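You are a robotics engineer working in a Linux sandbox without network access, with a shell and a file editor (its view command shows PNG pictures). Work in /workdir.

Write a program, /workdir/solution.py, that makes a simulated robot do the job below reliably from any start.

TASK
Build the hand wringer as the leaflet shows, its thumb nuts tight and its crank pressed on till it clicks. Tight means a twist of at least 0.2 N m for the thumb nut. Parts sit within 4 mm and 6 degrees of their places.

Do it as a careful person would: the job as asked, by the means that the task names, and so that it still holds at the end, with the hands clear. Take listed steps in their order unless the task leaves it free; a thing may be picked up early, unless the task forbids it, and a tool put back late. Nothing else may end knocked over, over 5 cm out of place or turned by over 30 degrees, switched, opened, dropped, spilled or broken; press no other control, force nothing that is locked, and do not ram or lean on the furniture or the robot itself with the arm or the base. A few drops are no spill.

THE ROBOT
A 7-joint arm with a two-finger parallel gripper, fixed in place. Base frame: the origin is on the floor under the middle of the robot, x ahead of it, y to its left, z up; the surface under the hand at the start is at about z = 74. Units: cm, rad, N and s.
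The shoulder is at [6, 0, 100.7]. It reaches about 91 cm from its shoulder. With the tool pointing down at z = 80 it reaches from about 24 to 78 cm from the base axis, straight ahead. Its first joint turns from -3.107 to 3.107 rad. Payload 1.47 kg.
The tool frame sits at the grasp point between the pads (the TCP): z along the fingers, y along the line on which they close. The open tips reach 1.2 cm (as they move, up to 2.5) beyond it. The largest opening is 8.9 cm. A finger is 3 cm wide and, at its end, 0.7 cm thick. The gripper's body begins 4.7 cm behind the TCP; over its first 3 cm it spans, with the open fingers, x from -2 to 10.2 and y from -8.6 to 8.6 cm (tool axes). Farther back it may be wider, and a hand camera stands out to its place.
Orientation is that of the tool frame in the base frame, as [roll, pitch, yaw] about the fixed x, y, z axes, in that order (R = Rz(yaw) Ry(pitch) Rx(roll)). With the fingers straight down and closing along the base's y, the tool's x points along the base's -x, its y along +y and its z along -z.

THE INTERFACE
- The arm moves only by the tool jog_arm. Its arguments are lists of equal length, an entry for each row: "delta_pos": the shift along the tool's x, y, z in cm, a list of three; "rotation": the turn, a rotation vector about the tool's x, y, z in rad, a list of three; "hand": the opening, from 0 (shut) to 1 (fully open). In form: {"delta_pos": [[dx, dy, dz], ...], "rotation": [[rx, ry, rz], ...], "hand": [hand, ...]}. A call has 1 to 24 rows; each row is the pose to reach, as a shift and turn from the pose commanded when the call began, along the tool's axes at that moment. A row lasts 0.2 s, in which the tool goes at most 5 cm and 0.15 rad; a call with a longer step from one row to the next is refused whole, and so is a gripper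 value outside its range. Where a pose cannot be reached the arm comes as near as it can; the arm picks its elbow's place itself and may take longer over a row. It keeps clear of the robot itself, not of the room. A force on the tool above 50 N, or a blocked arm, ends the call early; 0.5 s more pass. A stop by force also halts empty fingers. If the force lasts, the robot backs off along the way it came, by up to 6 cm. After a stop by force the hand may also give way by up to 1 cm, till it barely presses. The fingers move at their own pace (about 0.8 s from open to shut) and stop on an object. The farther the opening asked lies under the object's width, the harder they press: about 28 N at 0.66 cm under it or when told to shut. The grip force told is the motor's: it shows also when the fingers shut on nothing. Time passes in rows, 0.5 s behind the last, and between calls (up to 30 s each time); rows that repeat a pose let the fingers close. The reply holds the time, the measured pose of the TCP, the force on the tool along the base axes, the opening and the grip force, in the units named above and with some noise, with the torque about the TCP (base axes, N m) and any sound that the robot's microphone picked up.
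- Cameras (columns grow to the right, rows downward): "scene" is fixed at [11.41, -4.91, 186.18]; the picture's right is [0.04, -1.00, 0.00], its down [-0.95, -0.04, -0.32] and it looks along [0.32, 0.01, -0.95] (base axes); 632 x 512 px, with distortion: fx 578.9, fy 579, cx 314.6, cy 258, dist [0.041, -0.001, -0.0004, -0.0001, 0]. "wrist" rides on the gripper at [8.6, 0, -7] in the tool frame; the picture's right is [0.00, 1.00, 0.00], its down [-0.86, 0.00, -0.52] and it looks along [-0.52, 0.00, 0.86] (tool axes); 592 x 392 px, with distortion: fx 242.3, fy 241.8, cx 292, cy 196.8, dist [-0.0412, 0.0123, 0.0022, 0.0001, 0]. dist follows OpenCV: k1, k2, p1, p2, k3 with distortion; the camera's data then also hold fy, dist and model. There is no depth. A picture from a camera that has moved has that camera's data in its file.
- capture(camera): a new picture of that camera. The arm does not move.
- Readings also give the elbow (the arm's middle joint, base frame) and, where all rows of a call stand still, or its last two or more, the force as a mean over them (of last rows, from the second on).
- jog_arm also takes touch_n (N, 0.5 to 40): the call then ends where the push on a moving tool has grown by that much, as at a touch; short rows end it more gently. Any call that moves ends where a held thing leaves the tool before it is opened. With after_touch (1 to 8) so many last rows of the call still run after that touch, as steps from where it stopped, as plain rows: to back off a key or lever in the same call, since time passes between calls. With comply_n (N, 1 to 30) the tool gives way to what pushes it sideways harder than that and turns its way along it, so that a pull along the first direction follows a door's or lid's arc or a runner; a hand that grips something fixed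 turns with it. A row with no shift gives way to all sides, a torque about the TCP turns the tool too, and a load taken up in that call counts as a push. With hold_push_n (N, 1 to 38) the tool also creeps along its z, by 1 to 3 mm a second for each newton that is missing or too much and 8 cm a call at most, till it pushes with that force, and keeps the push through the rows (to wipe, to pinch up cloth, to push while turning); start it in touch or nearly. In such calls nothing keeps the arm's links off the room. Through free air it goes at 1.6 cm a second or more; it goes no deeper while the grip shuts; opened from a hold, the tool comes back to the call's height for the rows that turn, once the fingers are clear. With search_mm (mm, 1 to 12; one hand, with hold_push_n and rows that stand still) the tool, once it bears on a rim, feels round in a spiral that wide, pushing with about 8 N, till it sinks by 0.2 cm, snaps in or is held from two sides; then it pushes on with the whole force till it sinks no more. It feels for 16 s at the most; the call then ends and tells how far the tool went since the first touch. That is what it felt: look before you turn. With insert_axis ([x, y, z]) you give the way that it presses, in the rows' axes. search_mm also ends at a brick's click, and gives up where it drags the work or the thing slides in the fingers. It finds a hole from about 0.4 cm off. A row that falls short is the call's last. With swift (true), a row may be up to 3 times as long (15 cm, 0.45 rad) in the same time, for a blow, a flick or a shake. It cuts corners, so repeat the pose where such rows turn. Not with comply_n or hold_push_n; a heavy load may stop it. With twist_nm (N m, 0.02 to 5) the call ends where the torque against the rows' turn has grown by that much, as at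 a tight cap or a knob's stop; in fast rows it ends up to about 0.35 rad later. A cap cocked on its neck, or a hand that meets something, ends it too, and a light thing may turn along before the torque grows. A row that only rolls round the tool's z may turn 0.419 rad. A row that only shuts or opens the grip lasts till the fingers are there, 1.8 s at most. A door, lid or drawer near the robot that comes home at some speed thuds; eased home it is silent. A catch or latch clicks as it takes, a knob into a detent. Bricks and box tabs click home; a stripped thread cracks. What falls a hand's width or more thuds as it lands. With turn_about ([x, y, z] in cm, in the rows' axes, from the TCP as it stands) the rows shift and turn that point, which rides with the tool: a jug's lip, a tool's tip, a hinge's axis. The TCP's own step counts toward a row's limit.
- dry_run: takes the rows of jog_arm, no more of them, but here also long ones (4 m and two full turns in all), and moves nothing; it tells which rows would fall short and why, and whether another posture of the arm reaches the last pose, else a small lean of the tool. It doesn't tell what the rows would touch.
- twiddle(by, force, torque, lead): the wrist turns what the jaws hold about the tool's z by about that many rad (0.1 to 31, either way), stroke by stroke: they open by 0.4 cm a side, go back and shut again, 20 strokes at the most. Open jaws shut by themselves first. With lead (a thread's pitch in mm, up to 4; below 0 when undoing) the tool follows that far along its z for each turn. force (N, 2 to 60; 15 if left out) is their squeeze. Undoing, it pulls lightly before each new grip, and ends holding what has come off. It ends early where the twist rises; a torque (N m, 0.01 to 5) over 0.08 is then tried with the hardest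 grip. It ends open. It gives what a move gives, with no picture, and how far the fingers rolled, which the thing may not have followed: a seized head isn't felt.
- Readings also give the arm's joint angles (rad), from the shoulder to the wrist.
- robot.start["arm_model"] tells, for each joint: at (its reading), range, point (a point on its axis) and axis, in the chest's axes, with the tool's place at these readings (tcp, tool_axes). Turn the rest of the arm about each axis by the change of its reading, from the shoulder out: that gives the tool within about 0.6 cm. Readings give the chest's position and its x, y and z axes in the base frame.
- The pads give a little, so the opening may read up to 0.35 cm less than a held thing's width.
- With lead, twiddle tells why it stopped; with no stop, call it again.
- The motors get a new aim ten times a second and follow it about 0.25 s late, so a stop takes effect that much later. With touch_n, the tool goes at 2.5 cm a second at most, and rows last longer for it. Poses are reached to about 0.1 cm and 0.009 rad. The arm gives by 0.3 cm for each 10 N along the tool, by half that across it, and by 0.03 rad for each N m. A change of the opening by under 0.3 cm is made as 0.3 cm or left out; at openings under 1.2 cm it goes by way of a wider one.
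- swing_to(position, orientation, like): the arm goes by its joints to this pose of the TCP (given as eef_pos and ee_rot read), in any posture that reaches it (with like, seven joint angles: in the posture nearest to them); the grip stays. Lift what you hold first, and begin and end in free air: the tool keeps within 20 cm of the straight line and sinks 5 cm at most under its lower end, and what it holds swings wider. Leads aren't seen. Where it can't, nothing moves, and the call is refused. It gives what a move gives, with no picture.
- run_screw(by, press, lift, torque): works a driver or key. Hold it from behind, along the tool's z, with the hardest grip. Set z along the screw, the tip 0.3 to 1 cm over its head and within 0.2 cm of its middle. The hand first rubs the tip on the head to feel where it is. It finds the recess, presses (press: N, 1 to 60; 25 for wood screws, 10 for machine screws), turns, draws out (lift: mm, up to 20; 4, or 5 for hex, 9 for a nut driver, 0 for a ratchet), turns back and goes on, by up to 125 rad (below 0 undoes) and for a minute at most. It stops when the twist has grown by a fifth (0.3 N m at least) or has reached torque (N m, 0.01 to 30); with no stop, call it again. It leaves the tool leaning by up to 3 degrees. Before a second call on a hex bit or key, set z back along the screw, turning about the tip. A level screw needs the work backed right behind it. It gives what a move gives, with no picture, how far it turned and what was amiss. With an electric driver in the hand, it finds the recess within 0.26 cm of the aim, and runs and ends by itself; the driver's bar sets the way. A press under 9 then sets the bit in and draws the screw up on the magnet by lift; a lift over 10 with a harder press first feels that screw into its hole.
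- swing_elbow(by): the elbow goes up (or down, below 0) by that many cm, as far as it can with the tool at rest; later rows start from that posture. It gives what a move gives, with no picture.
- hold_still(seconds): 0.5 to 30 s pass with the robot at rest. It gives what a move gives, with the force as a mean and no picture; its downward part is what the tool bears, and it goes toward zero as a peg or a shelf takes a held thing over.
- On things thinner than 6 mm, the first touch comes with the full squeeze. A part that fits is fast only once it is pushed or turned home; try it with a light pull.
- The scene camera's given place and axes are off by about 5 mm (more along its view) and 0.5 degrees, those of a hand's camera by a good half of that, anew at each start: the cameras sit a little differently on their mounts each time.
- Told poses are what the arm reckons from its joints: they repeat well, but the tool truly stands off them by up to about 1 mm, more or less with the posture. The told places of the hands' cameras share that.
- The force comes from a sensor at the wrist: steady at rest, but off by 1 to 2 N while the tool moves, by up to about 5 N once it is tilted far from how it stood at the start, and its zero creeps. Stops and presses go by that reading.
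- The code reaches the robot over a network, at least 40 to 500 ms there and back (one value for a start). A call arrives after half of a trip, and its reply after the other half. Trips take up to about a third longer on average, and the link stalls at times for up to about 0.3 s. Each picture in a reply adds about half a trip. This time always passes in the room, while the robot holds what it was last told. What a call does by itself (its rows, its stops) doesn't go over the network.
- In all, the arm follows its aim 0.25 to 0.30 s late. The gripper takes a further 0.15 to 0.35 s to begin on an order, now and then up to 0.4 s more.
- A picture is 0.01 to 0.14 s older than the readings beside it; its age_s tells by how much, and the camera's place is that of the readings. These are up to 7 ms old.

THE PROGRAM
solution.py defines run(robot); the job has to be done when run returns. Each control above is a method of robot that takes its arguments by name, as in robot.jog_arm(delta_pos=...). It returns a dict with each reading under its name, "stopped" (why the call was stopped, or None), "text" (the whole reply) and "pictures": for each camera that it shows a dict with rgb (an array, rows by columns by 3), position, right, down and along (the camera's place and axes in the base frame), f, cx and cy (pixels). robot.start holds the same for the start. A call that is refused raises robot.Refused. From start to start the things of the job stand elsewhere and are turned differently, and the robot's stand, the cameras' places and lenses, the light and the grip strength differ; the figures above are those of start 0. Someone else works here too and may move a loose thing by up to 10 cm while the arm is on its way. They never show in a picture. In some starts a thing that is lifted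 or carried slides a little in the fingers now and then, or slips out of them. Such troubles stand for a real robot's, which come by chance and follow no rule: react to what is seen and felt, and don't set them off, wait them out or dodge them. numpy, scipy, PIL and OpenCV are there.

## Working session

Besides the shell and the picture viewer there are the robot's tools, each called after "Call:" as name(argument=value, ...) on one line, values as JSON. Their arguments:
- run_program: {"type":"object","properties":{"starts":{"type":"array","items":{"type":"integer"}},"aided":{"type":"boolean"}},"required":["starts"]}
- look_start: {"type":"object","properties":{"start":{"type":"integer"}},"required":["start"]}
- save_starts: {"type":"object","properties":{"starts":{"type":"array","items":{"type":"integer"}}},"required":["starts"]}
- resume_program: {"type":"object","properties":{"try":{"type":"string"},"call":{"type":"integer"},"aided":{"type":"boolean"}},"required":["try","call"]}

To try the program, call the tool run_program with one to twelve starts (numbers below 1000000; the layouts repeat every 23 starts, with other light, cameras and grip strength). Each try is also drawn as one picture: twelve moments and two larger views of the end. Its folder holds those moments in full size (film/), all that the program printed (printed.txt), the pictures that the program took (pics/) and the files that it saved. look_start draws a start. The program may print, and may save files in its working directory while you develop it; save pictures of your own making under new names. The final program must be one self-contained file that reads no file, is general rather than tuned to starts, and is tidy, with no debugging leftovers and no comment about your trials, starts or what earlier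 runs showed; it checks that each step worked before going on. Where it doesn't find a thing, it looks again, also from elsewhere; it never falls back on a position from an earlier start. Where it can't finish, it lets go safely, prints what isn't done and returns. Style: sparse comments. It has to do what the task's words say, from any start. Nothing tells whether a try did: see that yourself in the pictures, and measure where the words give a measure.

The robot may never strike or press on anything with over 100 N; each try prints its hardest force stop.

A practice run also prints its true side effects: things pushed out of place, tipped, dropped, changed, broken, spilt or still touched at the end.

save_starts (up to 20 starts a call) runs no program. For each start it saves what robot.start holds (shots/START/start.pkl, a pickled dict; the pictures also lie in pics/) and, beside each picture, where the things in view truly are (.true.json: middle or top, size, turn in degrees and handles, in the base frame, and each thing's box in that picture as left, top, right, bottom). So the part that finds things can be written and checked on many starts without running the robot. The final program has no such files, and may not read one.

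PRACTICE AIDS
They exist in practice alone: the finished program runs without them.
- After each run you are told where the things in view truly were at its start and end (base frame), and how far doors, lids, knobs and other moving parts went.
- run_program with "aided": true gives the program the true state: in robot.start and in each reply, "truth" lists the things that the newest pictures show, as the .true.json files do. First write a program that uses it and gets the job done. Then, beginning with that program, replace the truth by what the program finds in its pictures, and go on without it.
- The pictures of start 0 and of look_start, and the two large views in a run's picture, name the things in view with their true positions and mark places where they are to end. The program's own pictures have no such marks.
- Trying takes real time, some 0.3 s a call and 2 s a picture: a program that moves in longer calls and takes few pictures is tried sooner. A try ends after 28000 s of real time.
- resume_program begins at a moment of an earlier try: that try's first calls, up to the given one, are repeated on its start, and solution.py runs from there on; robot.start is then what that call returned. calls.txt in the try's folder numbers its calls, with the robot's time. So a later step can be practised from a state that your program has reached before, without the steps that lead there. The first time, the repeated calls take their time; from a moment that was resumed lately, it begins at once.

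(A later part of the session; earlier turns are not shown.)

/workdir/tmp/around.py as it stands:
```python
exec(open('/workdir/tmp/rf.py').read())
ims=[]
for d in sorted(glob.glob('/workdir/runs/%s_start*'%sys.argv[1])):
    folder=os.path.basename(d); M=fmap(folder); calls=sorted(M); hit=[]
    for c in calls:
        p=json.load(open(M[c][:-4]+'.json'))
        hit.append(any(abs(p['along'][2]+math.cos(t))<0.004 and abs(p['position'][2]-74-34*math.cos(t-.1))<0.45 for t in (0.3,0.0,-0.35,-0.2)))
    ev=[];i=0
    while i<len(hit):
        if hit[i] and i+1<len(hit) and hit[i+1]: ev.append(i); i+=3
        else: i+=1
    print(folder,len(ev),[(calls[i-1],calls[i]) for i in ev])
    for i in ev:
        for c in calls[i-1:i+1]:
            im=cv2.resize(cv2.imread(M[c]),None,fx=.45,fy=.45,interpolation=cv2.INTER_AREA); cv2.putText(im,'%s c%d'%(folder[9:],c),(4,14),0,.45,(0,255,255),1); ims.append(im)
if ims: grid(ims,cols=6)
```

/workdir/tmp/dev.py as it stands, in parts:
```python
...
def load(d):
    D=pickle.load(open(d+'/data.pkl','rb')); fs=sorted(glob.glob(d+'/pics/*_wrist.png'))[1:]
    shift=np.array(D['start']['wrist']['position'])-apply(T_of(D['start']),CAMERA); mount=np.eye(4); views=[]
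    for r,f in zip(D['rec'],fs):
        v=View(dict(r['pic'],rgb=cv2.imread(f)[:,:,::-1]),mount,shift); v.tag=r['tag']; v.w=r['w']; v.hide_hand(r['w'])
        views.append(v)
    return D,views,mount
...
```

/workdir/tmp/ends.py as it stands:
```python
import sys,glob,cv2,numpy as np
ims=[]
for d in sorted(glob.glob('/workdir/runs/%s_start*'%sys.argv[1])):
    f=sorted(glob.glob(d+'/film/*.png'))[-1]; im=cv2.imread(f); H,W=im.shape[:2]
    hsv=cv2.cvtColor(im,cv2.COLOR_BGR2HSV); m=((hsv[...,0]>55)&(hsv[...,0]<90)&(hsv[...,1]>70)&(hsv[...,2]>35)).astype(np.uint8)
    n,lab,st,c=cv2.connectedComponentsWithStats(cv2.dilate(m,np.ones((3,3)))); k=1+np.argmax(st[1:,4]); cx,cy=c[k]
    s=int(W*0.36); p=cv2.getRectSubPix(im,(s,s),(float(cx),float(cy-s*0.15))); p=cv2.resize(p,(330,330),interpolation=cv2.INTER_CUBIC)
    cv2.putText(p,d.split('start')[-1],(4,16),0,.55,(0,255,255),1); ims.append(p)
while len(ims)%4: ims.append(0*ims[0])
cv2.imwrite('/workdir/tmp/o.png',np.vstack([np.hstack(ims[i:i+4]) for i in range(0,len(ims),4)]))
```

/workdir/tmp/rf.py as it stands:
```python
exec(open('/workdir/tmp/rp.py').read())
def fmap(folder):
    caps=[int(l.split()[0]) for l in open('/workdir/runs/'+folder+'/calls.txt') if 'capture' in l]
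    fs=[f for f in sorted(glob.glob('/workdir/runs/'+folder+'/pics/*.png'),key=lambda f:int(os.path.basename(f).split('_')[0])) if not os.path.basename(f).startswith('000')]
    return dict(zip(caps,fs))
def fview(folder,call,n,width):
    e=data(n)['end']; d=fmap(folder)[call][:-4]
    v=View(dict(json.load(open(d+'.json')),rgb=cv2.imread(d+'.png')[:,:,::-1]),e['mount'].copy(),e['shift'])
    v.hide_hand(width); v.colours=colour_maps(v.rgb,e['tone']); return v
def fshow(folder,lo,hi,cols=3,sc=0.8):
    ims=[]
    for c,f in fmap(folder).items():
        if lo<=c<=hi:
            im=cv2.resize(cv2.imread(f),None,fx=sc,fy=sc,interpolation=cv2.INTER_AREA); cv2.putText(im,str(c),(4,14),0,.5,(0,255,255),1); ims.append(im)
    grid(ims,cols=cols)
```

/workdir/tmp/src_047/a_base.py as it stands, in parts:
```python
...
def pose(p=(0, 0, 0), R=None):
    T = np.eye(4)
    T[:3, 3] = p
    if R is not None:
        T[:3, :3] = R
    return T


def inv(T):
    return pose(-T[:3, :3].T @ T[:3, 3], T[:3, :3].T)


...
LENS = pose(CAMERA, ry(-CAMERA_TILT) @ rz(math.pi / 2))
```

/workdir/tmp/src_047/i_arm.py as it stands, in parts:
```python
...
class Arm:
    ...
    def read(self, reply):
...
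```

View /workdir/tmp/o.png

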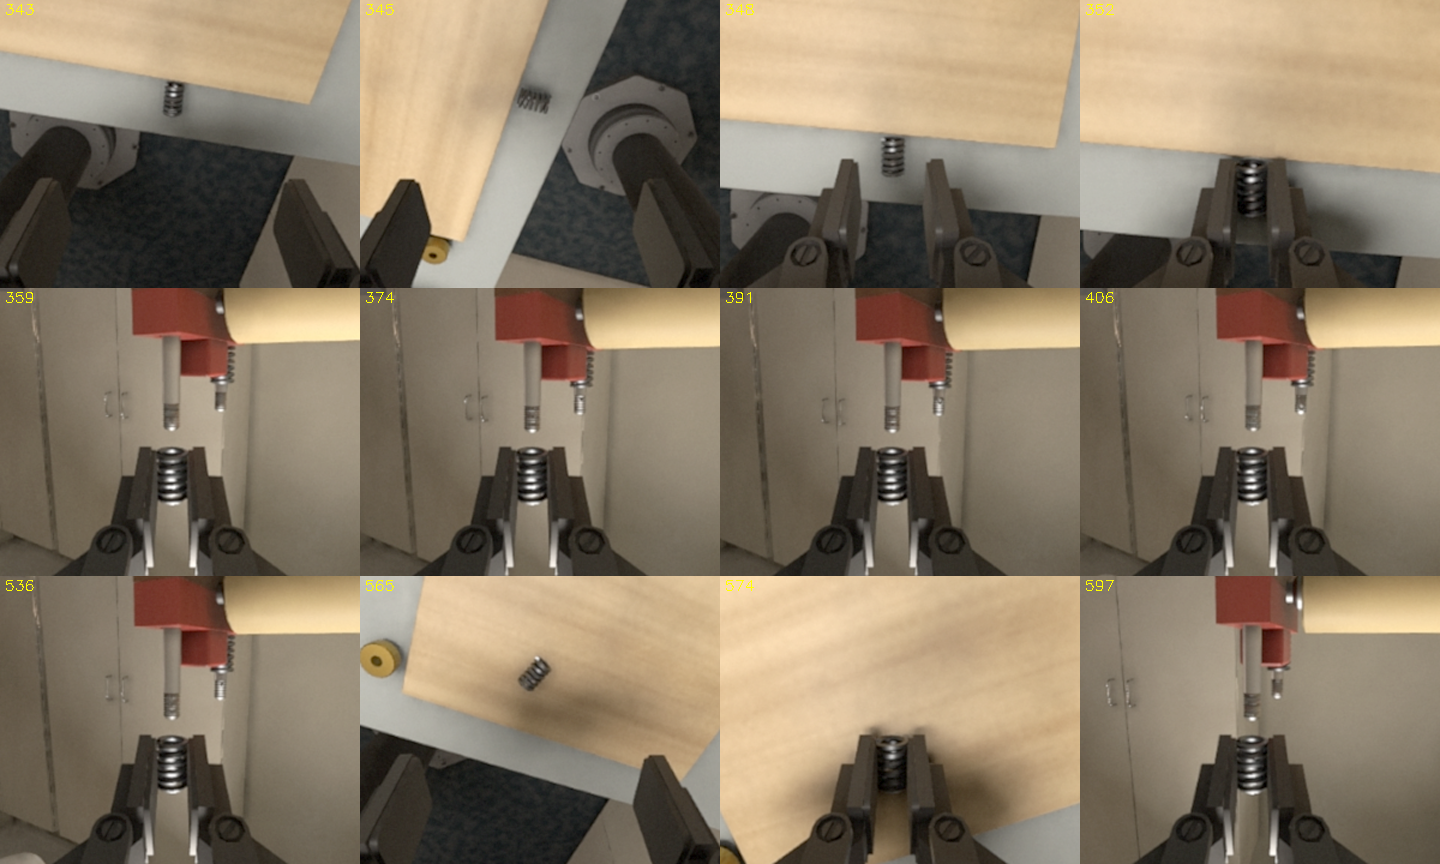

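Call:
run_program(starts=[460000,460001,460002,460003,230004,460005,460006,460008,460009,460010,230011,230012])

```text
start 460000: the program ran to its end; ended at 1916 s after 625 calls; force stops 0; side effects: none; picture: runs/049_start460000/film.png
truly, at the start (base frame, cm): wringer bed middle [47.5, -1.3, 82.5], turned 135.0 degrees; drip pan middle [46.8, 34.7, 75.7], turned 1.0 degrees; pedestal block middle [35.0, -28.8, 77.4], turned -2.0 degrees; wooden block middle [40.5, -28.8, 76.9], turned -2.0 degrees; pressure block middle [46.0, -28.8, 76.7], turned -2.0 degrees; pedestal block middle [35.0, -41.2, 77.4], turned 2.0 degrees; wooden block middle [40.5, -41.2, 76.9], turned 2.0 degrees; pressure block middle [46.0, -41.2, 76.7], turned 2.0 degrees; drive roller middle [47.3, 21.2, 76.9], turned -89.0 degrees; wringer bridge middle [46.6, 42.7, 76.2], turned 1.0 degrees; pressure spring middle [30.7, -19.9, 75.2], turned 59.0 degrees; pressure spring middle [52.8, -38.4, 76.1], turned -160.0 degrees; pressure spring middle [51.2, -34.6, 76.1], turned 170.0 degrees; pressure spring middle [52.1, -51.3, 75.2], turned -67.0 degrees; thumb nut middle [49.6, -19.6, 74.8], turned -103.0 degrees; thumb nut middle [56.8, -31.8, 75.7], turned -90.0 degrees
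truly, at the end (base frame, cm): wringer bed middle [47.5, -1.4, 82.5], turned 135.0 degrees; drip pan middle [47.6, -1.5, 76.9], turned -45.0 degrees; pedestal block middle [39.4, 6.7, 78.6], turned 135.0 degrees; wooden block middle [55.6, -9.7, 83.1], turned 135.0 degrees; pressure block middle [55.6, -9.6, 87.0], turned -45.0 degrees; pedestal block middle [55.6, -9.6, 78.6], turned 135.0 degrees; wooden block middle [39.4, 6.7, 83.1], turned 135.0 degrees; pressure block middle [39.3, 6.8, 87.0], turned 135.0 degrees; drive roller middle [48.6, -2.6, 81.1], turned -135.0 degrees; idle roller middle [47.4, -1.5, 85.2], turned -135.0 degrees; wringer bridge middle [47.6, -1.4, 90.7], turned -45.0 degrees; pressure spring middle [37.2, 4.6, 88.2], turned 155.0 degrees; pressure spring middle [53.5, -11.7, 88.2], turned -114.0 degrees; pressure spring middle [41.6, 8.9, 88.2], turned -105.0 degrees; pressure spring middle [57.8, -7.5, 88.2], turned 3.0 degrees; thumb nut middle [53.4, -11.7, 91.0], turned -55.0 degrees

start 460001: the program ran to its end; ended at 1811 s after 621 calls; force stops 0; side effects: none; picture: runs/049_start460001/film.png
truly, at the start (base frame, cm): wringer bed middle [29.7, 38.8, 82.5], turned 122.0 degrees; drip pan middle [9.6, 70.7, 75.7], turned 42.0 degrees; pedestal block middle [45.1, 18.5, 77.4], turned 43.0 degrees; wooden block middle [49.0, 22.4, 76.9], turned 43.0 degrees; pressure block middle [76.6, 17.6, 76.3], turned -167.0 degrees; pedestal block middle [53.9, 9.8, 77.4], turned 47.0 degrees; wooden block middle [57.8, 13.7, 76.9], turned 47.0 degrees; pressure block middle [61.7, 17.5, 76.7], turned 47.0 degrees; drive roller middle [18.9, 60.7, 76.9], turned -48.0 degrees; idle roller middle [14.1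, 65.8, 76.9], turned -48.0 degrees; wringer bridge middle [4.3, 76.6, 76.2], turned 42.0 degrees; pressure spring middle [53.9, 40.0, 75.2], turned 125.0 degrees; pressure spring middle [57.1, 23.5, 76.1], turned -168.0 degrees; pressure spring middle [74.5, 27.9, 76.1], turned 86.0 degrees; pressure spring middle [72.8, 25.1, 76.1], turned -142.0 degrees; thumb nut middle [58.5, 35.9, 75.7], turned -45.0 degrees
truly, at the end (base frame, cm): wringer bed middle [29.7, 38.8, 82.5], turned 122.0 degrees; drip pan middle [29.7, 38.8, 76.9], turned 122.0 degrees; pedestal block middle [35.9, 29.1, 78.6], turned -57.0 degrees; wooden block middle [23.6, 48.6, 83.1], turned -58.0 degrees; pressure block middle [23.5, 48.6, 87.0], turned -57.0 degrees; pedestal block middle [23.5, 48.6, 78.6], turned 123.0 degrees; wooden block middle [35.9, 29.1, 83.1], turned 122.0 degrees; pressure block middle [36.0, 29.1, 87.0], turned 122.0 degrees; drive roller middle [28.9, 40.1, 81.1], turned 32.0 degrees; idle roller middle [29.7, 38.9, 85.2], turned 32.0 degrees; wringer bridge middle [29.7, 38.7, 90.7], turned -58.0 degrees; pressure spring middle [21.0, 47.0, 88.2], turned -171.0 degrees; pressure spring middle [26.0, 50.1, 88.2], turned -179.0 degrees; pressure spring middle [38.5, 30.8, 88.2], turned 104.0 degrees; pressure spring middle [33.4, 27.5, 88.2], turned -156.0 degrees; thumb nut middle [26.1, 50.1, 91.0], turned -9.0 degrees

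start 460002: the program ran to its end; ended at 2579 s after 934 calls; force stops 0; side effects: none; picture: runs/049_start460002/film.png
truly, at the start (base frame, cm): wringer bed middle [38.9, 41.1, 82.5], turned -37.0 degrees; drip pan middle [9.0, 63.9, 75.7], turned 47.0 degrees; pedestal block middle [49.2, 15.3, 77.4], turned -161.0 degrees; wooden block middle [77.8, 10.6, 75.1], turned 137.0 degrees; pressure block middle [52.9, 19.2, 76.7], turned 43.0 degrees; pedestal block middle [53.9, 2.7, 77.4], turned 47.0 degrees; wooden block middle [57.8, 6.6, 76.9], turned 47.0 degrees; pressure block middle [61.7, 10.5, 76.7], turned 47.0 degrees; drive roller middle [19.1, 54.7, 76.9], turned -43.0 degrees; idle roller middle [13.9, 59.4, 76.9], turned -43.0 degrees; wringer bridge middle [3.2, 69.3, 76.2], turned 47.0 degrees; pressure spring middle [46.5, 24.5, 74.7], turned -116.0 degrees; pressure spring middle [65.9, 12.9, 76.1], turned 55.0 degrees; pressure spring middle [59.3, 16.8, 76.1], turned -130.0 degrees; pressure spring middle [62.2, -2.5, 75.2], turned 144.0 degrees; thumb nut middle [58.5, 28.9, 75.7], turned -45.0 degrees
truly, at the end (base frame, cm): wringer bed middle [38.9, 41.0, 82.5], turned -37.0 degrees; drip pan middle [39.0, 41.0, 76.9], turned -37.0 degrees; pedestal block middle [29.7, 48.0, 78.6], turned 143.0 degrees; wooden block middle [29.6, 48.0, 83.1], turned -37.0 degrees; pressure block middle [48.1, 34.0, 87.0], turned 143.0 degrees; pedestal block middle [48.1, 34.0, 78.6], turned 143.0 degrees; wooden block middle [48.1, 34.0, 83.1], turned 143.0 degrees; pressure block middle [29.6, 48.0, 87.0], turned 143.0 degrees; drive roller middle [40.0, 40.1, 81.1], turned -127.0 degrees; idle roller middle [38.9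, 41.0, 85.2], turned -127.0 degrees; wringer bridge middle [38.9, 40.9, 90.7], turned -37.0 degrees; pressure spring middle [27.9, 45.6, 88.2], turned 40.0 degrees; pressure spring middle [31.5, 50.3, 88.2], turned 125.0 degrees; pressure spring middle [49.9, 36.5, 88.2], turned -161.0 degrees; pressure spring middle [46.3, 31.7, 88.2], turned -83.0 degrees; thumb nut middle [49.9, 36.5, 91.0], turned -101.0 degrees

start 460003: the program ran to its end; ended at 1989 s after 714 calls; force stops 0; side effects: none; picture: runs/049_start460003/film.png
truly, at the start (base frame, cm): wringer bed middle [48.2, 8.2, 82.5], turned -95.0 degrees; drip pan middle [47.0, 42.8, 75.7], turned -1.0 degrees; pedestal block middle [35.0, -18.8, 77.4], turned -2.0 degrees; wooden block middle [40.5, -18.8, 76.9], turned -2.0 degrees; pressure block middle [46.0, -18.8, 76.7], turned -2.0 degrees; pedestal block middle [33.6, -32.8, 77.4], turned 177.0 degrees; wooden block middle [40.5, -31.2, 76.9], turned 2.0 degrees; pressure block middle [46.0, -31.2, 76.7], turned 2.0 degrees; drive roller middle [46.9, 29.2, 76.9], turned -91.0 degrees; idle roller middle [46.9, 36.2, 76.9], turned -91.0 degrees; wringer bridge middle [47.1, 50.8, 76.2], turned -1.0 degrees; pressure spring middle [54.9, -15.4, 76.1], turned -61.0 degrees; pressure spring middle [49.6, -23.8, 76.1], turned 141.0 degrees; pressure spring middle [53.2, -31.6, 76.1], turned 109.0 degrees; pressure spring middle [39.9, -40.9, 75.2], turned 163.0 degrees; thumb nut middle [46.1, -11.1, 75.0], turned -151.0 degrees
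truly, at the end (base frame, cm): wringer bed middle [48.2, 8.2, 82.5], turned -96.0 degrees; drip pan middle [48.3, 8.2, 76.9], turned -96.0 degrees; pedestal block middle [49.4, 19.7, 78.6], turned 84.0 degrees; wooden block middle [47.2, -3.3, 83.1], turned 85.0 degrees; pressure block middle [47.1, -3.3, 87.0], turned -95.0 degrees; pedestal block middle [47.2, -3.2, 78.6], turned -96.0 degrees; wooden block middle [49.4, 19.8, 83.1], turned 84.0 degrees; pressure block middle [49.3, 19.8, 87.0], turned 84.0 degrees; drive roller middle [48.4, 9.9, 81.1], turned -6.0 degrees; idle roller middle [48.3, 8.4, 85.2], turned 174.0 degrees; wringer bridge middle [48.3, 8.3, 90.7], turned 84.0 degrees; pressure spring middle [46.4, 20.0, 88.2], turned 38.0 degrees; pressure spring middle [44.2, -2.8, 88.2], turned 46.0 degrees; pressure spring middle [52.4, 19.4, 88.2], turned 84.0 degrees; pressure spring middle [50.1, -3.4, 88.2], turned -122.0 degrees; thumb nut middle [46.4, 20.0, 91.0], turned -52.0 degrees

start 230004: the program ran to its end; ended at 2000 s after 675 calls; force stops 0; side effects: none; picture: runs/049_start230004/film.png
truly, at the start (base frame, cm): wringer bed middle [26.9, 44.4, 82.5], turned 48.0 degrees; drip pan middle [4.6, 71.8, 75.7], turned 45.0 degrees; pedestal block middle [38.0, 18.5, 77.4], turned 43.0 degrees; wooden block middle [41.9, 22.4, 76.9], turned 43.0 degrees; pressure block middle [71.1, 19.4, 76.3], turned 28.0 degrees; pedestal block middle [46.8, 9.8, 77.4], turned 47.0 degrees; wooden block middle [50.7, 13.7, 76.9], turned 47.0 degrees; pressure block middle [54.6, 17.5, 76.7], turned 47.0 degrees; drive roller middle [14.3, 62.3, 76.9], turned -45.0 degrees; idle roller middle [9.2, 67.1, 76.9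], turned -45.0 degrees; wringer bridge middle [-1.1, 77.4, 76.2], turned 45.0 degrees; pressure spring middle [30.7, 19.5, 75.2], turned -144.0 degrees; pressure spring middle [65.4, 28.2, 76.1], turned -40.0 degrees; pressure spring middle [48.2, 25.2, 76.1], turned -178.0 degrees; pressure spring middle [65.0, 18.5, 76.1], turned -179.0 degrees; thumb nut middle [48.8, 36.8, 75.7], turned 46.0 degrees
truly, at the end (base frame, cm): wringer bed middle [26.8, 44.3, 82.5], turned 48.0 degrees; drip pan middle [27.0, 44.4, 76.9], turned 48.0 degrees; pedestal block middle [34.6, 52.9, 78.6], turned -132.0 degrees; wooden block middle [19.2, 35.7, 83.1], turned 48.0 degrees; pressure block middle [19.2, 35.7, 87.0], turned -132.0 degrees; pedestal block middle [19.2, 35.8, 78.6], turned -132.0 degrees; wooden block middle [34.6, 52.9, 83.1], turned -132.0 degrees; pressure block middle [34.6, 52.9, 87.0], turned -132.0 degrees; drive roller middle [25.8, 43.1, 81.1], turned 138.0 degrees; idle roller middle [26.9, 44.2, 85.2], turned -42.0 degrees; wringer bridge middle [26.8, 44.3, 90.7], turned 48.0 degrees; pressure spring middle [32.4, 54.8, 88.2], turned 131.0 degrees; pressure spring middle [21.4, 33.8, 88.2], turned 79.0 degrees; pressure spring middle [16.9, 37.8, 88.2], turned -131.0 degrees; pressure spring middle [36.8, 50.8, 88.2], turned -11.0 degrees; thumb nut middle [36.8, 50.8, 91.0], turned 17.0 degrees

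start 460005: the program ran to its end; ended at 2120 s after 641 calls; force stops 0; side effects: none; picture: runs/049_start460005/film.png
truly, at the start (base frame, cm): wringer bed middle [36.5, 33.2, 82.5], turned -51.0 degrees; drip pan middle [15.6, 64.1, 75.7], turned 44.0 degrees; pedestal block middle [52.4, 8.3, 77.4], turned 153.0 degrees; wooden block middle [68.5, -2.9, 76.5], turned 103.0 degrees; pressure block middle [61.4, 19.0, 76.7], turned -145.0 degrees; pedestal block middle [61.0, 2.7, 77.4], turned 47.0 degrees; wooden block middle [64.8, 6.6, 76.9], turned 47.0 degrees; pressure block middle [68.7, 10.5, 76.7], turned 47.0 degrees; drive roller middle [25.1, 54.4, 76.9], turned -46.0 degrees; idle roller middle [20.2, 59.4, 76.9], turned -46.0 degrees; wringer bridge middle [10.1, 69.9, 76.2], turned 44.0 degrees; pressure spring middle [56.3, 0.7, 75.2], turned 172.0 degrees; pressure spring middle [80.4, 20.2, 76.1], turned 145.0 degrees; pressure spring middle [70.8, 17.9, 76.1], turned 93.0 degrees; pressure spring middle [74.2, 12.8, 76.1], turned -45.0 degrees; thumb nut middle [63.3, 27.8, 75.7], turned 66.0 degrees
truly, at the end (base frame, cm): wringer bed middle [36.5, 33.1, 82.5], turned -51.0 degrees; drip pan middle [36.6, 33.1, 76.9], turned 130.0 degrees; pedestal block middle [29.2, 42.0, 78.6], turned 130.0 degrees; wooden block middle [43.9, 24.3, 83.1], turned 129.0 degrees; pressure block middle [43.9, 24.2, 87.0], turned -51.0 degrees; pedestal block middle [43.8, 24.3, 78.6], turned 130.0 degrees; wooden block middle [29.2, 42.1, 83.1], turned 129.0 degrees; pressure block middle [29.2, 42.1, 87.0], turned 129.0 degrees; drive roller middle [35.5, 34.3, 81.1], turned 39.0 degrees; idle roller middle [36.5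, 33.1, 85.2], turned -141.0 degrees; wringer bridge middle [36.5, 33.2, 90.7], turned 130.0 degrees; pressure spring middle [27.0, 40.1, 88.2], turned 171.0 degrees; pressure spring middle [46.2, 26.2, 88.2], turned 174.0 degrees; pressure spring middle [31.6, 43.9, 88.2], turned -137.0 degrees; pressure spring middle [41.5, 22.3, 88.2], turned 24.0 degrees; thumb nut middle [31.5, 43.9, 91.0], turned 54.0 degrees

start 460006: the program ran to its end; ended at 2453 s after 895 calls; force stops 0; side effects: none; picture: runs/049_start460006/film.png
truly, at the start (base frame, cm): wringer bed middle [43.3, 36.6, 82.5], turned -143.0 degrees; drip pan middle [18.7, 64.7, 75.7], turned 45.0 degrees; pedestal block middle [74.8, 4.4, 76.5], turned 141.0 degrees; wooden block middle [52.6, 8.2, 76.9], turned -32.0 degrees; pressure block middle [60.0, 19.2, 76.7], turned 43.0 degrees; pedestal block middle [61.0, 2.7, 77.4], turned 47.0 degrees; wooden block middle [63.9, 8.8, 76.9], turned 44.0 degrees; pressure block middle [68.7, 10.5, 76.7], turned 47.0 degrees; drive roller middle [28.5, 55.2, 76.9], turned -45.0 degrees; idle roller middle [23.4, 60.0, 76.9], turned -45.0 degrees; wringer bridge middle [13.1, 70.4, 76.2], turned 45.0 degrees; pressure spring middle [54.1, 26.5, 75.2], turned 170.0 degrees; pressure spring middle [67.0, 18.7, 76.1], turned -80.0 degrees; pressure spring middle [70.1, 16.9, 76.1], turned -45.0 degrees; pressure spring middle [77.1, 12.4, 76.1], turned -79.0 degrees; thumb nut middle [62.6, 29.0, 75.7], turned -169.0 degrees
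truly, at the end (base frame, cm): wringer bed middle [43.3, 36.6, 82.5], turned -143.0 degrees; drip pan middle [43.3, 36.7, 76.9], turned 37.0 degrees; pedestal block middle [34.1, 29.8, 78.6], turned 37.0 degrees; wooden block middle [52.6, 43.5, 83.1], turned 37.0 degrees; pressure block middle [52.6, 43.5, 87.0], turned -144.0 degrees; pedestal block middle [52.5, 43.4, 78.6], turned -143.0 degrees; wooden block middle [34.0, 29.7, 83.1], turned -143.0 degrees; pressure block middle [34.0, 29.7, 87.0], turned -144.0 degrees; drive roller middle [42.0, 35.6, 81.1], turned 127.0 degrees; idle roller middle [43.4, 36.7, 85.2], turned -53.0 degrees; wringer bridge middle [43.4, 36.7, 90.7], turned 37.0 degrees; pressure spring middle [54.3, 41.0, 88.2], turned -23.0 degrees; pressure spring middle [32.2, 32.2, 88.2], turned -23.0 degrees; pressure spring middle [35.8, 27.4, 88.2], turned 107.0 degrees; pressure spring middle [50.8, 45.8, 88.2], turned -119.0 degrees; thumb nut middle [54.3, 41.0, 91.0], turned 146.0 degrees

start 460008: the program ran to its end; ended at 2144 s after 820 calls; force stops 0; side effects: none; picture: runs/049_start460008/film.png
truly, at the start (base frame, cm): wringer bed middle [48.1, 8.8, 82.5], turned -158.0 degrees; drip pan middle [47.5, 42.5, 75.7], turned 0.0 degrees; pedestal block middle [33.1, -20.0, 77.4], turned 85.0 degrees; wooden block middle [40.5, -18.8, 76.9], turned -2.0 degrees; pressure block middle [52.7, -41.9, 75.8], turned 63.0 degrees; pedestal block middle [35.0, -31.2, 77.4], turned 2.0 degrees; wooden block middle [40.5, -31.2, 76.9], turned 2.0 degrees; pressure block middle [46.0, -31.2, 76.7], turned 2.0 degrees; drive roller middle [47.7, 28.9, 76.9], turned -90.0 degrees; idle roller middle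 [47.5, 35.9, 76.9], turned -90.0 degrees; wringer bridge middle [47.4, 50.5, 76.2], turned 0.0 degrees; pressure spring middle [51.8, -10.3, 74.7], turned 90.0 degrees; pressure spring middle [50.3, -32.5, 76.1], turned 64.0 degrees; pressure spring middle [44.7, -23.2, 76.1], turned -35.0 degrees; pressure spring middle [41.7, -37.8, 76.1], turned -129.0 degrees; thumb nut middle [35.8, -9.9, 75.3], turned 177.0 degrees
truly, at the end (base frame, cm): wringer bed middle [48.0, 8.8, 82.5], turned -158.0 degrees; drip pan middle [48.0, 8.6, 76.9], turned 22.0 degrees; pedestal block middle [58.7, 13.0, 78.6], turned -158.0 degrees; wooden block middle [37.4, 4.3, 83.1], turned 22.0 degrees; pressure block middle [37.4, 4.3, 87.0], turned 22.0 degrees; pedestal block middle [37.4, 4.3, 78.6], turned -158.0 degrees; wooden block middle [58.8, 13.1, 83.1], turned -158.0 degrees; pressure block middle [58.7, 13.1, 87.0], turned 22.0 degrees; drive roller middle [46.6, 8.1, 81.1], turned 112.0 degrees; idle roller middle [48.0, 8.7, 85.2], turned -68.0 degrees; wringer bridge middle [48.0, 8.7, 90.7], turned 22.0 degrees; pressure spring middle [36.2, 7.2, 88.2], turned 112.0 degrees; pressure spring middle [57.5, 15.8, 88.2], turned 26.0 degrees; pressure spring middle [38.5, 1.6, 88.2], turned -27.0 degrees; pressure spring middle [59.8, 10.4, 88.2], turned -16.0 degrees; thumb nut middle [36.2, 7.2, 91.0], turned 15.0 degrees

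start 460009: the program ran to its end; ended at 1922 s after 682 calls; force stops 0; side effects: none; picture: runs/049_start460009/film.png
truly, at the start (base frame, cm): wringer bed middle [49.0, 12.0, 82.5], turned 158.0 degrees; drip pan middle [49.0, 47.5, 75.7], turned 0.0 degrees; pedestal block middle [35.0, -13.8, 77.4], turned -2.0 degrees; wooden block middle [38.6, -36.9, 76.5], turned 1.0 degrees; pressure block middle [46.0, -13.8, 76.7], turned -2.0 degrees; pedestal block middle [35.0, -26.2, 77.4], turned 2.0 degrees; wooden block middle [40.5, -26.2, 76.9], turned 2.0 degrees; pressure block middle [46.0, -26.2, 76.7], turned 2.0 degrees; drive roller middle [49.2, 33.9, 76.9], turned -90.0 degrees; idle roller middle [49.0, 40.9, 76.9], turned -90.0 degrees; wringer bridge middle [49.0, 55.5, 76.2], turned 0.0 degrees; pressure spring middle [30.0, -25.5, 75.2], turned 157.0 degrees; pressure spring middle [51.9, -19.3, 76.1], turned -125.0 degrees; pressure spring middle [49.7, -26.0, 76.1], turned 2.0 degrees; pressure spring middle [53.3, -32.9, 76.1], turned -103.0 degrees; thumb nut middle [52.4, -7.6, 75.7], turned -140.0 degrees
truly, at the end (base frame, cm): wringer bed middle [49.0, 12.0, 82.5], turned 158.0 degrees; drip pan middle [49.1, 12.0, 76.9], turned -22.0 degrees; pedestal block middle [59.7, 7.6, 78.6], turned 157.0 degrees; wooden block middle [38.3, 16.3, 83.1], turned 158.0 degrees; pressure block middle [59.7, 7.6, 87.0], turned -22.0 degrees; pedestal block middle [38.4, 16.3, 78.6], turned 158.0 degrees; wooden block middle [59.8, 7.7, 83.1], turned 158.0 degrees; pressure block middle [38.4, 16.3, 87.0], turned 158.0 degrees; drive roller middle [47.6, 12.5, 81.1], turned 68.0 degrees; idle roller middle [49.0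, 12.0, 85.2], turned -112.0 degrees; wringer bridge middle [49.1, 12.0, 90.7], turned -22.0 degrees; pressure spring middle [58.6, 4.9, 88.2], turned -158.0 degrees; pressure spring middle [39.6, 19.1, 88.2], turned 37.0 degrees; pressure spring middle [37.3, 13.5, 88.2], turned 99.0 degrees; pressure spring middle [60.8, 10.5, 88.2], turned -36.0 degrees; thumb nut middle [60.8, 10.4, 91.0], turned -140.0 degrees

start 460010: the program ran to its end; ended at 1848 s after 633 calls; force stops 0; side effects: none; picture: runs/049_start460010/film.png
truly, at the start (base frame, cm): wringer bed middle [29.0, 31.9, 82.5], turned -34.0 degrees; drip pan middle [8.4, 63.2, 75.7], turned 45.0 degrees; pedestal block middle [45.1, 11.5, 77.4], turned 43.0 degrees; wooden block middle [49.0, 15.4, 76.9], turned 43.0 degrees; pressure block middle [52.9, 19.2, 76.7], turned 43.0 degrees; pedestal block middle [53.9, 2.7, 77.4], turned 47.0 degrees; wooden block middle [57.8, 6.6, 76.9], turned 47.0 degrees; pressure block middle [61.7, 10.5, 76.7], turned 47.0 degrees; drive roller middle [18.1, 53.7, 76.9], turned -45.0 degrees; idle roller middle [13.1, 58.5, 76.9], turned -45.0 degrees; wringer bridge middle [2.8, 68.9, 76.2], turned 45.0 degrees; pressure spring middle [50.2, -0.6, 75.2], turned 170.0 degrees; pressure spring middle [73.5, 19.7, 76.1], turned -37.0 degrees; pressure spring middle [70.1, 17.1, 76.1], turned 168.0 degrees; pressure spring middle [63.4, -0.7, 75.2], turned -57.0 degrees; thumb nut middle [54.4, 27.9, 75.7], turned -44.0 degrees
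truly, at the end (base frame, cm): wringer bed middle [29.0, 31.9, 82.5], turned -34.0 degrees; drip pan middle [29.1, 32.0, 76.9], turned 146.0 degrees; pedestal block middle [38.5, 25.5, 78.6], turned 146.0 degrees; wooden block middle [19.5, 38.5, 83.1], turned 146.0 degrees; pressure block middle [19.5, 38.5, 87.0], turned 146.0 degrees; pedestal block middle [19.6, 38.4, 78.6], turned 145.0 degrees; wooden block middle [38.6, 25.5, 83.1], turned 146.0 degrees; pressure block middle [38.6, 25.5, 87.0], turned 145.0 degrees; drive roller middle [27.8, 32.8, 81.1], turned 56.0 degrees; idle roller middle [29.0, 32.0, 85.2], turned 56.0 degrees; wringer bridge middle [29.2, 31.9, 90.7], turned 146.0 degrees; pressure spring middle [21.3, 40.9, 88.2], turned -12.0 degrees; pressure spring middle [17.9, 36.0, 88.2], turned -23.0 degrees; pressure spring middle [40.3, 28.0, 88.2], turned -104.0 degrees; pressure spring middle [36.9, 23.0, 88.2], turned -137.0 degrees; thumb nut middle [21.2, 40.9, 91.0], turned -58.0 degrees

start 230011: the program ran to its end; ended at 2025 s after 711 calls; force stops 0; side effects: none; picture: runs/049_start230011/film.png
truly, at the start (base frame, cm): wringer bed middle [41.7, 7.1, 82.5], turned 0.0 degrees; drip pan middle [48.1, 51.8, 75.7], turned 1.0 degrees; pedestal block middle [35.0, -8.8, 77.4], turned -2.0 degrees; wooden block middle [40.5, -8.8, 76.9], turned -2.0 degrees; pressure block middle [39.3, -31.3, 75.8], turned -87.0 degrees; pedestal block middle [33.8, -20.8, 77.4], turned -110.0 degrees; wooden block middle [40.5, -21.2, 76.9], turned 2.0 degrees; pressure block middle [46.0, -21.2, 76.7], turned 2.0 degrees; drive roller middle [48.5, 38.2, 76.9], turned -89.0 degrees; idle roller middle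 [48.2, 45.2, 76.9], turned -89.0 degrees; wringer bridge middle [47.9, 59.8, 76.2], turned 1.0 degrees; pressure spring middle [46.0, -3.7, 76.1], turned 116.0 degrees; pressure spring middle [51.0, -21.4, 76.1], turned -158.0 degrees; pressure spring middle [47.1, -14.2, 76.1], turned 168.0 degrees; pressure spring middle [57.1, -32.0, 75.2], turned 5.0 degrees; thumb nut middle [55.4, -4.0, 75.7], turned -134.0 degrees
truly, at the end (base frame, cm): wringer bed middle [41.7, 7.1, 82.5], turned 0.0 degrees; drip pan middle [41.8, 7.1, 76.9], turned 0.0 degrees; pedestal block middle [30.3, 7.0, 78.6], turned -180.0 degrees; wooden block middle [53.3, 7.1, 83.1], turned 0.0 degrees; pressure block middle [30.2, 7.0, 87.0], turned 180.0 degrees; pedestal block middle [53.3, 7.1, 78.6], turned -180.0 degrees; wooden block middle [30.2, 7.0, 83.1], turned 0.0 degrees; pressure block middle [53.3, 7.1, 87.0], turned -180.0 degrees; drive roller middle [43.3, 7.1, 81.1], turned -90.0 degrees; idle roller middle [41.7, 7.1, 85.2], turned -90.0 degrees; wringer bridge middle [41.8, 7.0, 90.7], turned 0.0 degrees; pressure spring middle [53.2, 10.1, 88.2], turned 41.0 degrees; pressure spring middle [53.2, 4.0, 88.2], turned -38.0 degrees; pressure spring middle [30.2, 10.0, 88.2], turned -58.0 degrees; pressure spring middle [30.3, 4.0, 88.2], turned 75.0 degrees; thumb nut middle [30.2, 10.0, 91.0], turned -129.0 degrees

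start 230012: the program ran to its end; ended at 2478 s after 995 calls; force stops 0; side effects: wr nut3 on the floor; picture: runs/049_start230012/film.png
truly, at the start (base frame, cm): wringer bed middle [39.4, 46.8, 82.5], turned -132.0 degrees; drip pan middle [13.4, 74.7, 75.7], turned 47.0 degrees; pedestal block middle [48.6, 22.1, 77.4], turned 43.0 degrees; wooden block middle [65.1, 7.7, 76.6], turned -5.0 degrees; pressure block middle [56.4, 29.8, 76.7], turned 43.0 degrees; pedestal block middle [57.4, 13.3, 77.4], turned 47.0 degrees; wooden block middle [61.3, 17.2, 76.9], turned 47.0 degrees; pressure block middle [65.2, 19.2, 76.7], turned 47.0 degrees; drive roller middle [23.5, 65.6, 76.9], turned -43.0 degrees; idle roller middle [18.2, 70.2, 76.9], turned -43.0 degrees; wringer bridge middle [7.5, 80.2, 76.2], turned 47.0 degrees; pressure spring middle [51.9, 12.5, 74.7], turned 140.0 degrees; pressure spring middle [57.9, 22.8, 76.1], turned 138.0 degrees; pressure spring middle [66.1, 29.9, 76.1], turned -56.0 degrees; pressure spring middle [81.2, 23.0, 75.2], turned -7.0 degrees; thumb nut middle [42.1, 27.8, 74.8], turned 173.0 degrees
truly, at the end (base frame, cm): wringer bed middle [39.4, 46.7, 82.5], turned -132.0 degrees; drip pan middle [39.5, 46.8, 76.9], turned 48.0 degrees; pedestal block middle [47.1, 55.4, 78.6], turned 49.0 degrees; wooden block middle [47.1, 55.4, 83.1], turned -132.0 degrees; pressure block middle [47.2, 55.3, 87.0], turned -132.0 degrees; pedestal block middle [31.8, 38.1, 78.6], turned -131.0 degrees; wooden block middle [31.8, 38.1, 83.1], turned -131.0 degrees; pressure block middle [31.9, 38.1, 87.0], turned -132.0 degrees; drive roller middle [38.4, 45.6, 81.1], turned 138.0 degrees; idle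 roller middle [39.5, 46.6, 85.2], turned -41.0 degrees; wringer bridge middle [39.4, 46.8, 90.7], turned 48.0 degrees; pressure spring middle [34.1, 36.1, 88.2], turned -175.0 degrees; pressure spring middle [49.3, 53.3, 88.2], turned 41.0 degrees; thumb nut middle [44.8, 57.3, 91.0], turned -18.0 degrees; thumb nut middle [49.3, 53.3, 91.0], turned -100.0 degrees; thumb nut middle [34.0, 36.1, 91.0], turned -73.0 degrees
Not done (the thumb nut is nowhere to be seen): thumb nut, crank
```

```bash
cd /workdir && export OMP_NUM_THREADS=1 OPENBLAS_NUM_THREADS=1 && for d in runs/049_*; do echo "$d: [$(cat $d/printed.txt)] twiddles $(grep -c twiddle $d/calls.txt)"; done; python3 tmp/ends.py 049; cp tmp/o.png tmp/a.png; python3 tmp/around.py 049; cp tmp/o.png tmp/b.png; cat > tmp/q1.py <<'E'
exec(open('/workdir/tmp/rf.py').read())
f='049_start230012'; M=fmap(f); out=[]
for c in sorted(M):
    p=json.load(open(M[c][:-4]+'.json')); R=np.array([p['right'],p['down'],p['along']]).T
    T=pose(p['position'],R)@inv(LENS)
    if 560<c<900: out.append('%d:%.0f,%.0f,%.0f'%(c,*T[:3,3]))
print(' '.join(out)); print([l.split()[0] for l in open('/workdir/runs/'+f+'/calls.txt') if 'twiddle' in l])
E
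python3 tmp/q1.py
```

```text
runs/049_start230004: [] twiddles 16
runs/049_start230011: [] twiddles 16
runs/049_start230012: [Not done (the thumb nut is nowhere to be seen): thumb nut, crank] twiddles 9
runs/049_start460000: [] twiddles 16
runs/049_start460001: [] twiddles 16
runs/049_start460002: [] twiddles 16
runs/049_start460003: [] twiddles 17
runs/049_start460005: [] twiddles 16
runs/049_start460006: [] twiddles 16
runs/049_start460008: [] twiddles 16
runs/049_start460009: [] twiddles 17
runs/049_start460010: [] twiddles 16
049_start230004 1 [(450, 464)]
049_start230011 0 []
049_start230012 4 [(274, 280), (579, 585), (678, 684), (819, 824)]
049_start460000 0 []
049_start460001 0 []
049_start460002 4 [(330, 337), (479, 489), (568, 572), (706, 713)]
049_start460003 3 [(71, 78), (200, 206), (437, 443)]
049_start460005 0 []
049_start460006 1 [(348, 354)]
049_start460008 1 [(614, 627)]
049_start460009 2 [(376, 381), (495, 502)]
049_start460010 0 []
567:39,46,99 570:70,31,88 572:70,31,88 575:70,31,83 579:70,31,78 585:67,30,98 587:67,29,98 589:61,26,97 591:75,25,87 593:71,23,86 596:77,26,83 600:77,26,78 603:52,20,82 611:42,27,87 615:41,28,87 618:42,28,82 622:42,28,77 628:45,57,95 632:37,31,104 634:25,39,104 636:51,36,104 638:26,55,104 642:45,57,95 658:45,57,98 663:52,19,88 665:51,20,88 668:52,20,83 672:52,20,78 678:34,36,95 684:43,28,98 686:43,28,98 688:37,24,97 690:68,30,88 692:68,31,88 695:68,30,83 699:68,30,78 705:34,36,95 708:43,28,100 711:34,36,95 727:34,36,95 730:43,28,100 733:34,36,95 738:54,18,82 746:54,17,88 748:53,18,88 751:55,18,83 755:54,18,78 761:34,36,95 776:34,36,99 779:65,34,88 781:64,35,88 784:65,35,83 794:45,26,88 798:44,27,87 804:45,27,83 808:45,27,78 815:49,53,96 819:37,31,104 824:29,37,98 826:30,37,98 828:26,31,97 830:-6,36,96 832:7,38,96 834:20,35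,96 836:31,29,96 838:39,18,96 840:44,6,96 842:43,-7,96 845:70,29,88 847:70,30,88 850:70,30,83 854:70,30,78 860:49,53,95 864:37,31,104 866:25,39,104 868:51,36,104 870:25,55,104 874:49,53,95 890:49,53,99 895:-6,36,96 897:7,38,96 899:20,35,96
['651', '653', '655', '769', '771', '773', '883', '885', '887']
```

View /workdir/tmp/a.png

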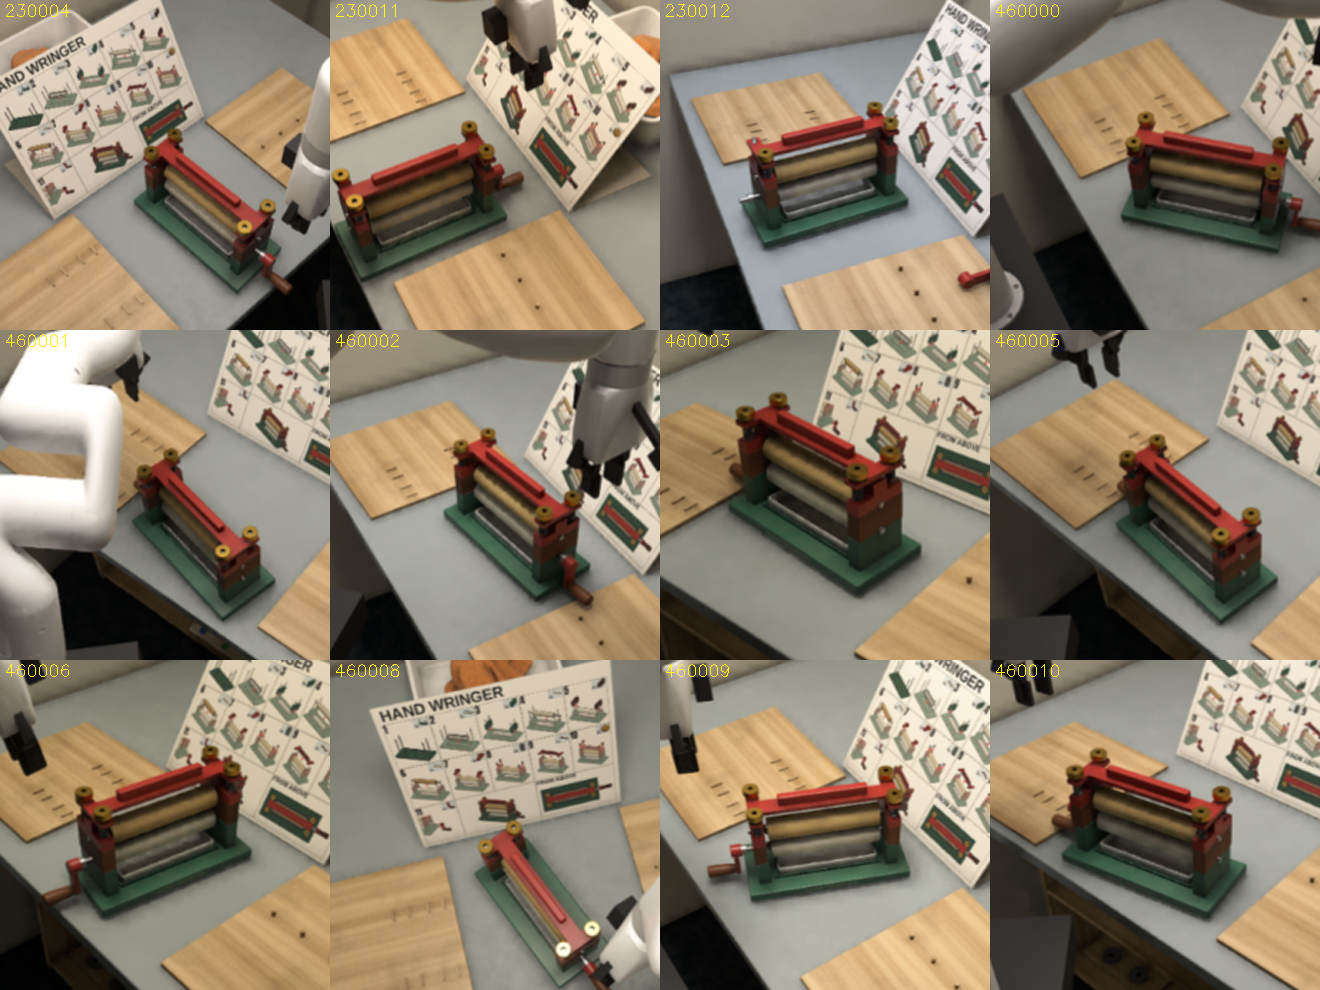

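```bash
cd /workdir && md5sum solution.py tmp/final_048.py && cat tmp/rf.py && ls runs | tail -15 && sed -n 805,835p runs/049_start230012/calls.txt | cut -c1-220
```

```text
a0208769b4389fbc844d2030d852430c  solution.py
a0208769b4389fbc844d2030d852430c  tmp/final_048.py
exec(open('/workdir/tmp/rp.py').read())
def fmap(folder):
    caps=[int(l.split()[0]) for l in open('/workdir/runs/'+folder+'/calls.txt') if 'capture' in l]
    fs=[f for f in sorted(glob.glob('/workdir/runs/'+folder+'/pics/*.png'),key=lambda f:int(os.path.basename(f).split('_')[0])) if not os.path.basename(f).startswith('000')]
    return dict(zip(caps,fs))
def fview(folder,call,n,width):
    e=data(n)['end']; d=fmap(folder)[call][:-4]
    v=View(dict(json.load(open(d+'.json')),rgb=cv2.imread(d+'.png')[:,:,::-1]),e['mount'].copy(),e['shift'])
    v.hide_hand(width); v.colours=colour_maps(v.rgb,e['tone']); return v
def fshow(folder,lo,hi,cols=3,sc=0.8):
    ims=[]
    for c,f in fmap(folder).items():
        if lo<=c<=hi:
            im=cv2.resize(cv2.imread(f),None,fx=sc,fy=sc,interpolation=cv2.INTER_AREA); cv2.putText(im,str(c),(4,14),0,.5,(0,255,255),1); ims.append(im)
    grid(ims,cols=cols)
048_start460020
048_start460021
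048_start460022
049_start230004
049_start230011
049_start230012
049_start460000
049_start460001
049_start460002
049_start460003
049_start460005
049_start460006
049_start460008
049_start460009
049_start460010
805 1950.5 s jog_arm
806 1952.1 s jog_arm
807 1954.1 s jog_arm
808 1954.3 s capture
809 1956.0 s jog_arm
810 1958.9 s jog_arm
811 1960.6 s jog_arm
812 1963.6 s swing_to
813 1965.4 s jog_arm
814 1967.7 s jog_arm
815 1967.9 s capture
816 1969.8 s jog_arm
817 1971.0 s jog_arm
818 1973.4 s swing_to
819 1973.6 s capture
820 1976.4 s swing_to
821 1979.8 s jog_arm
822 1982.2 s jog_arm
823 1984.0 s jog_arm
824 1984.2 s capture
825 1987.5 s swing_to
826 1987.7 s capture
827 1990.0 s swing_to
828 1990.2 s capture
829 1993.8 s swing_to
830 1994.0 s capture
831 1996.2 s jog_arm
832 1996.4 s capture
833 1998.5 s jog_arm
834 1998.7 s capture
835 2000.8 s jog_arm
```

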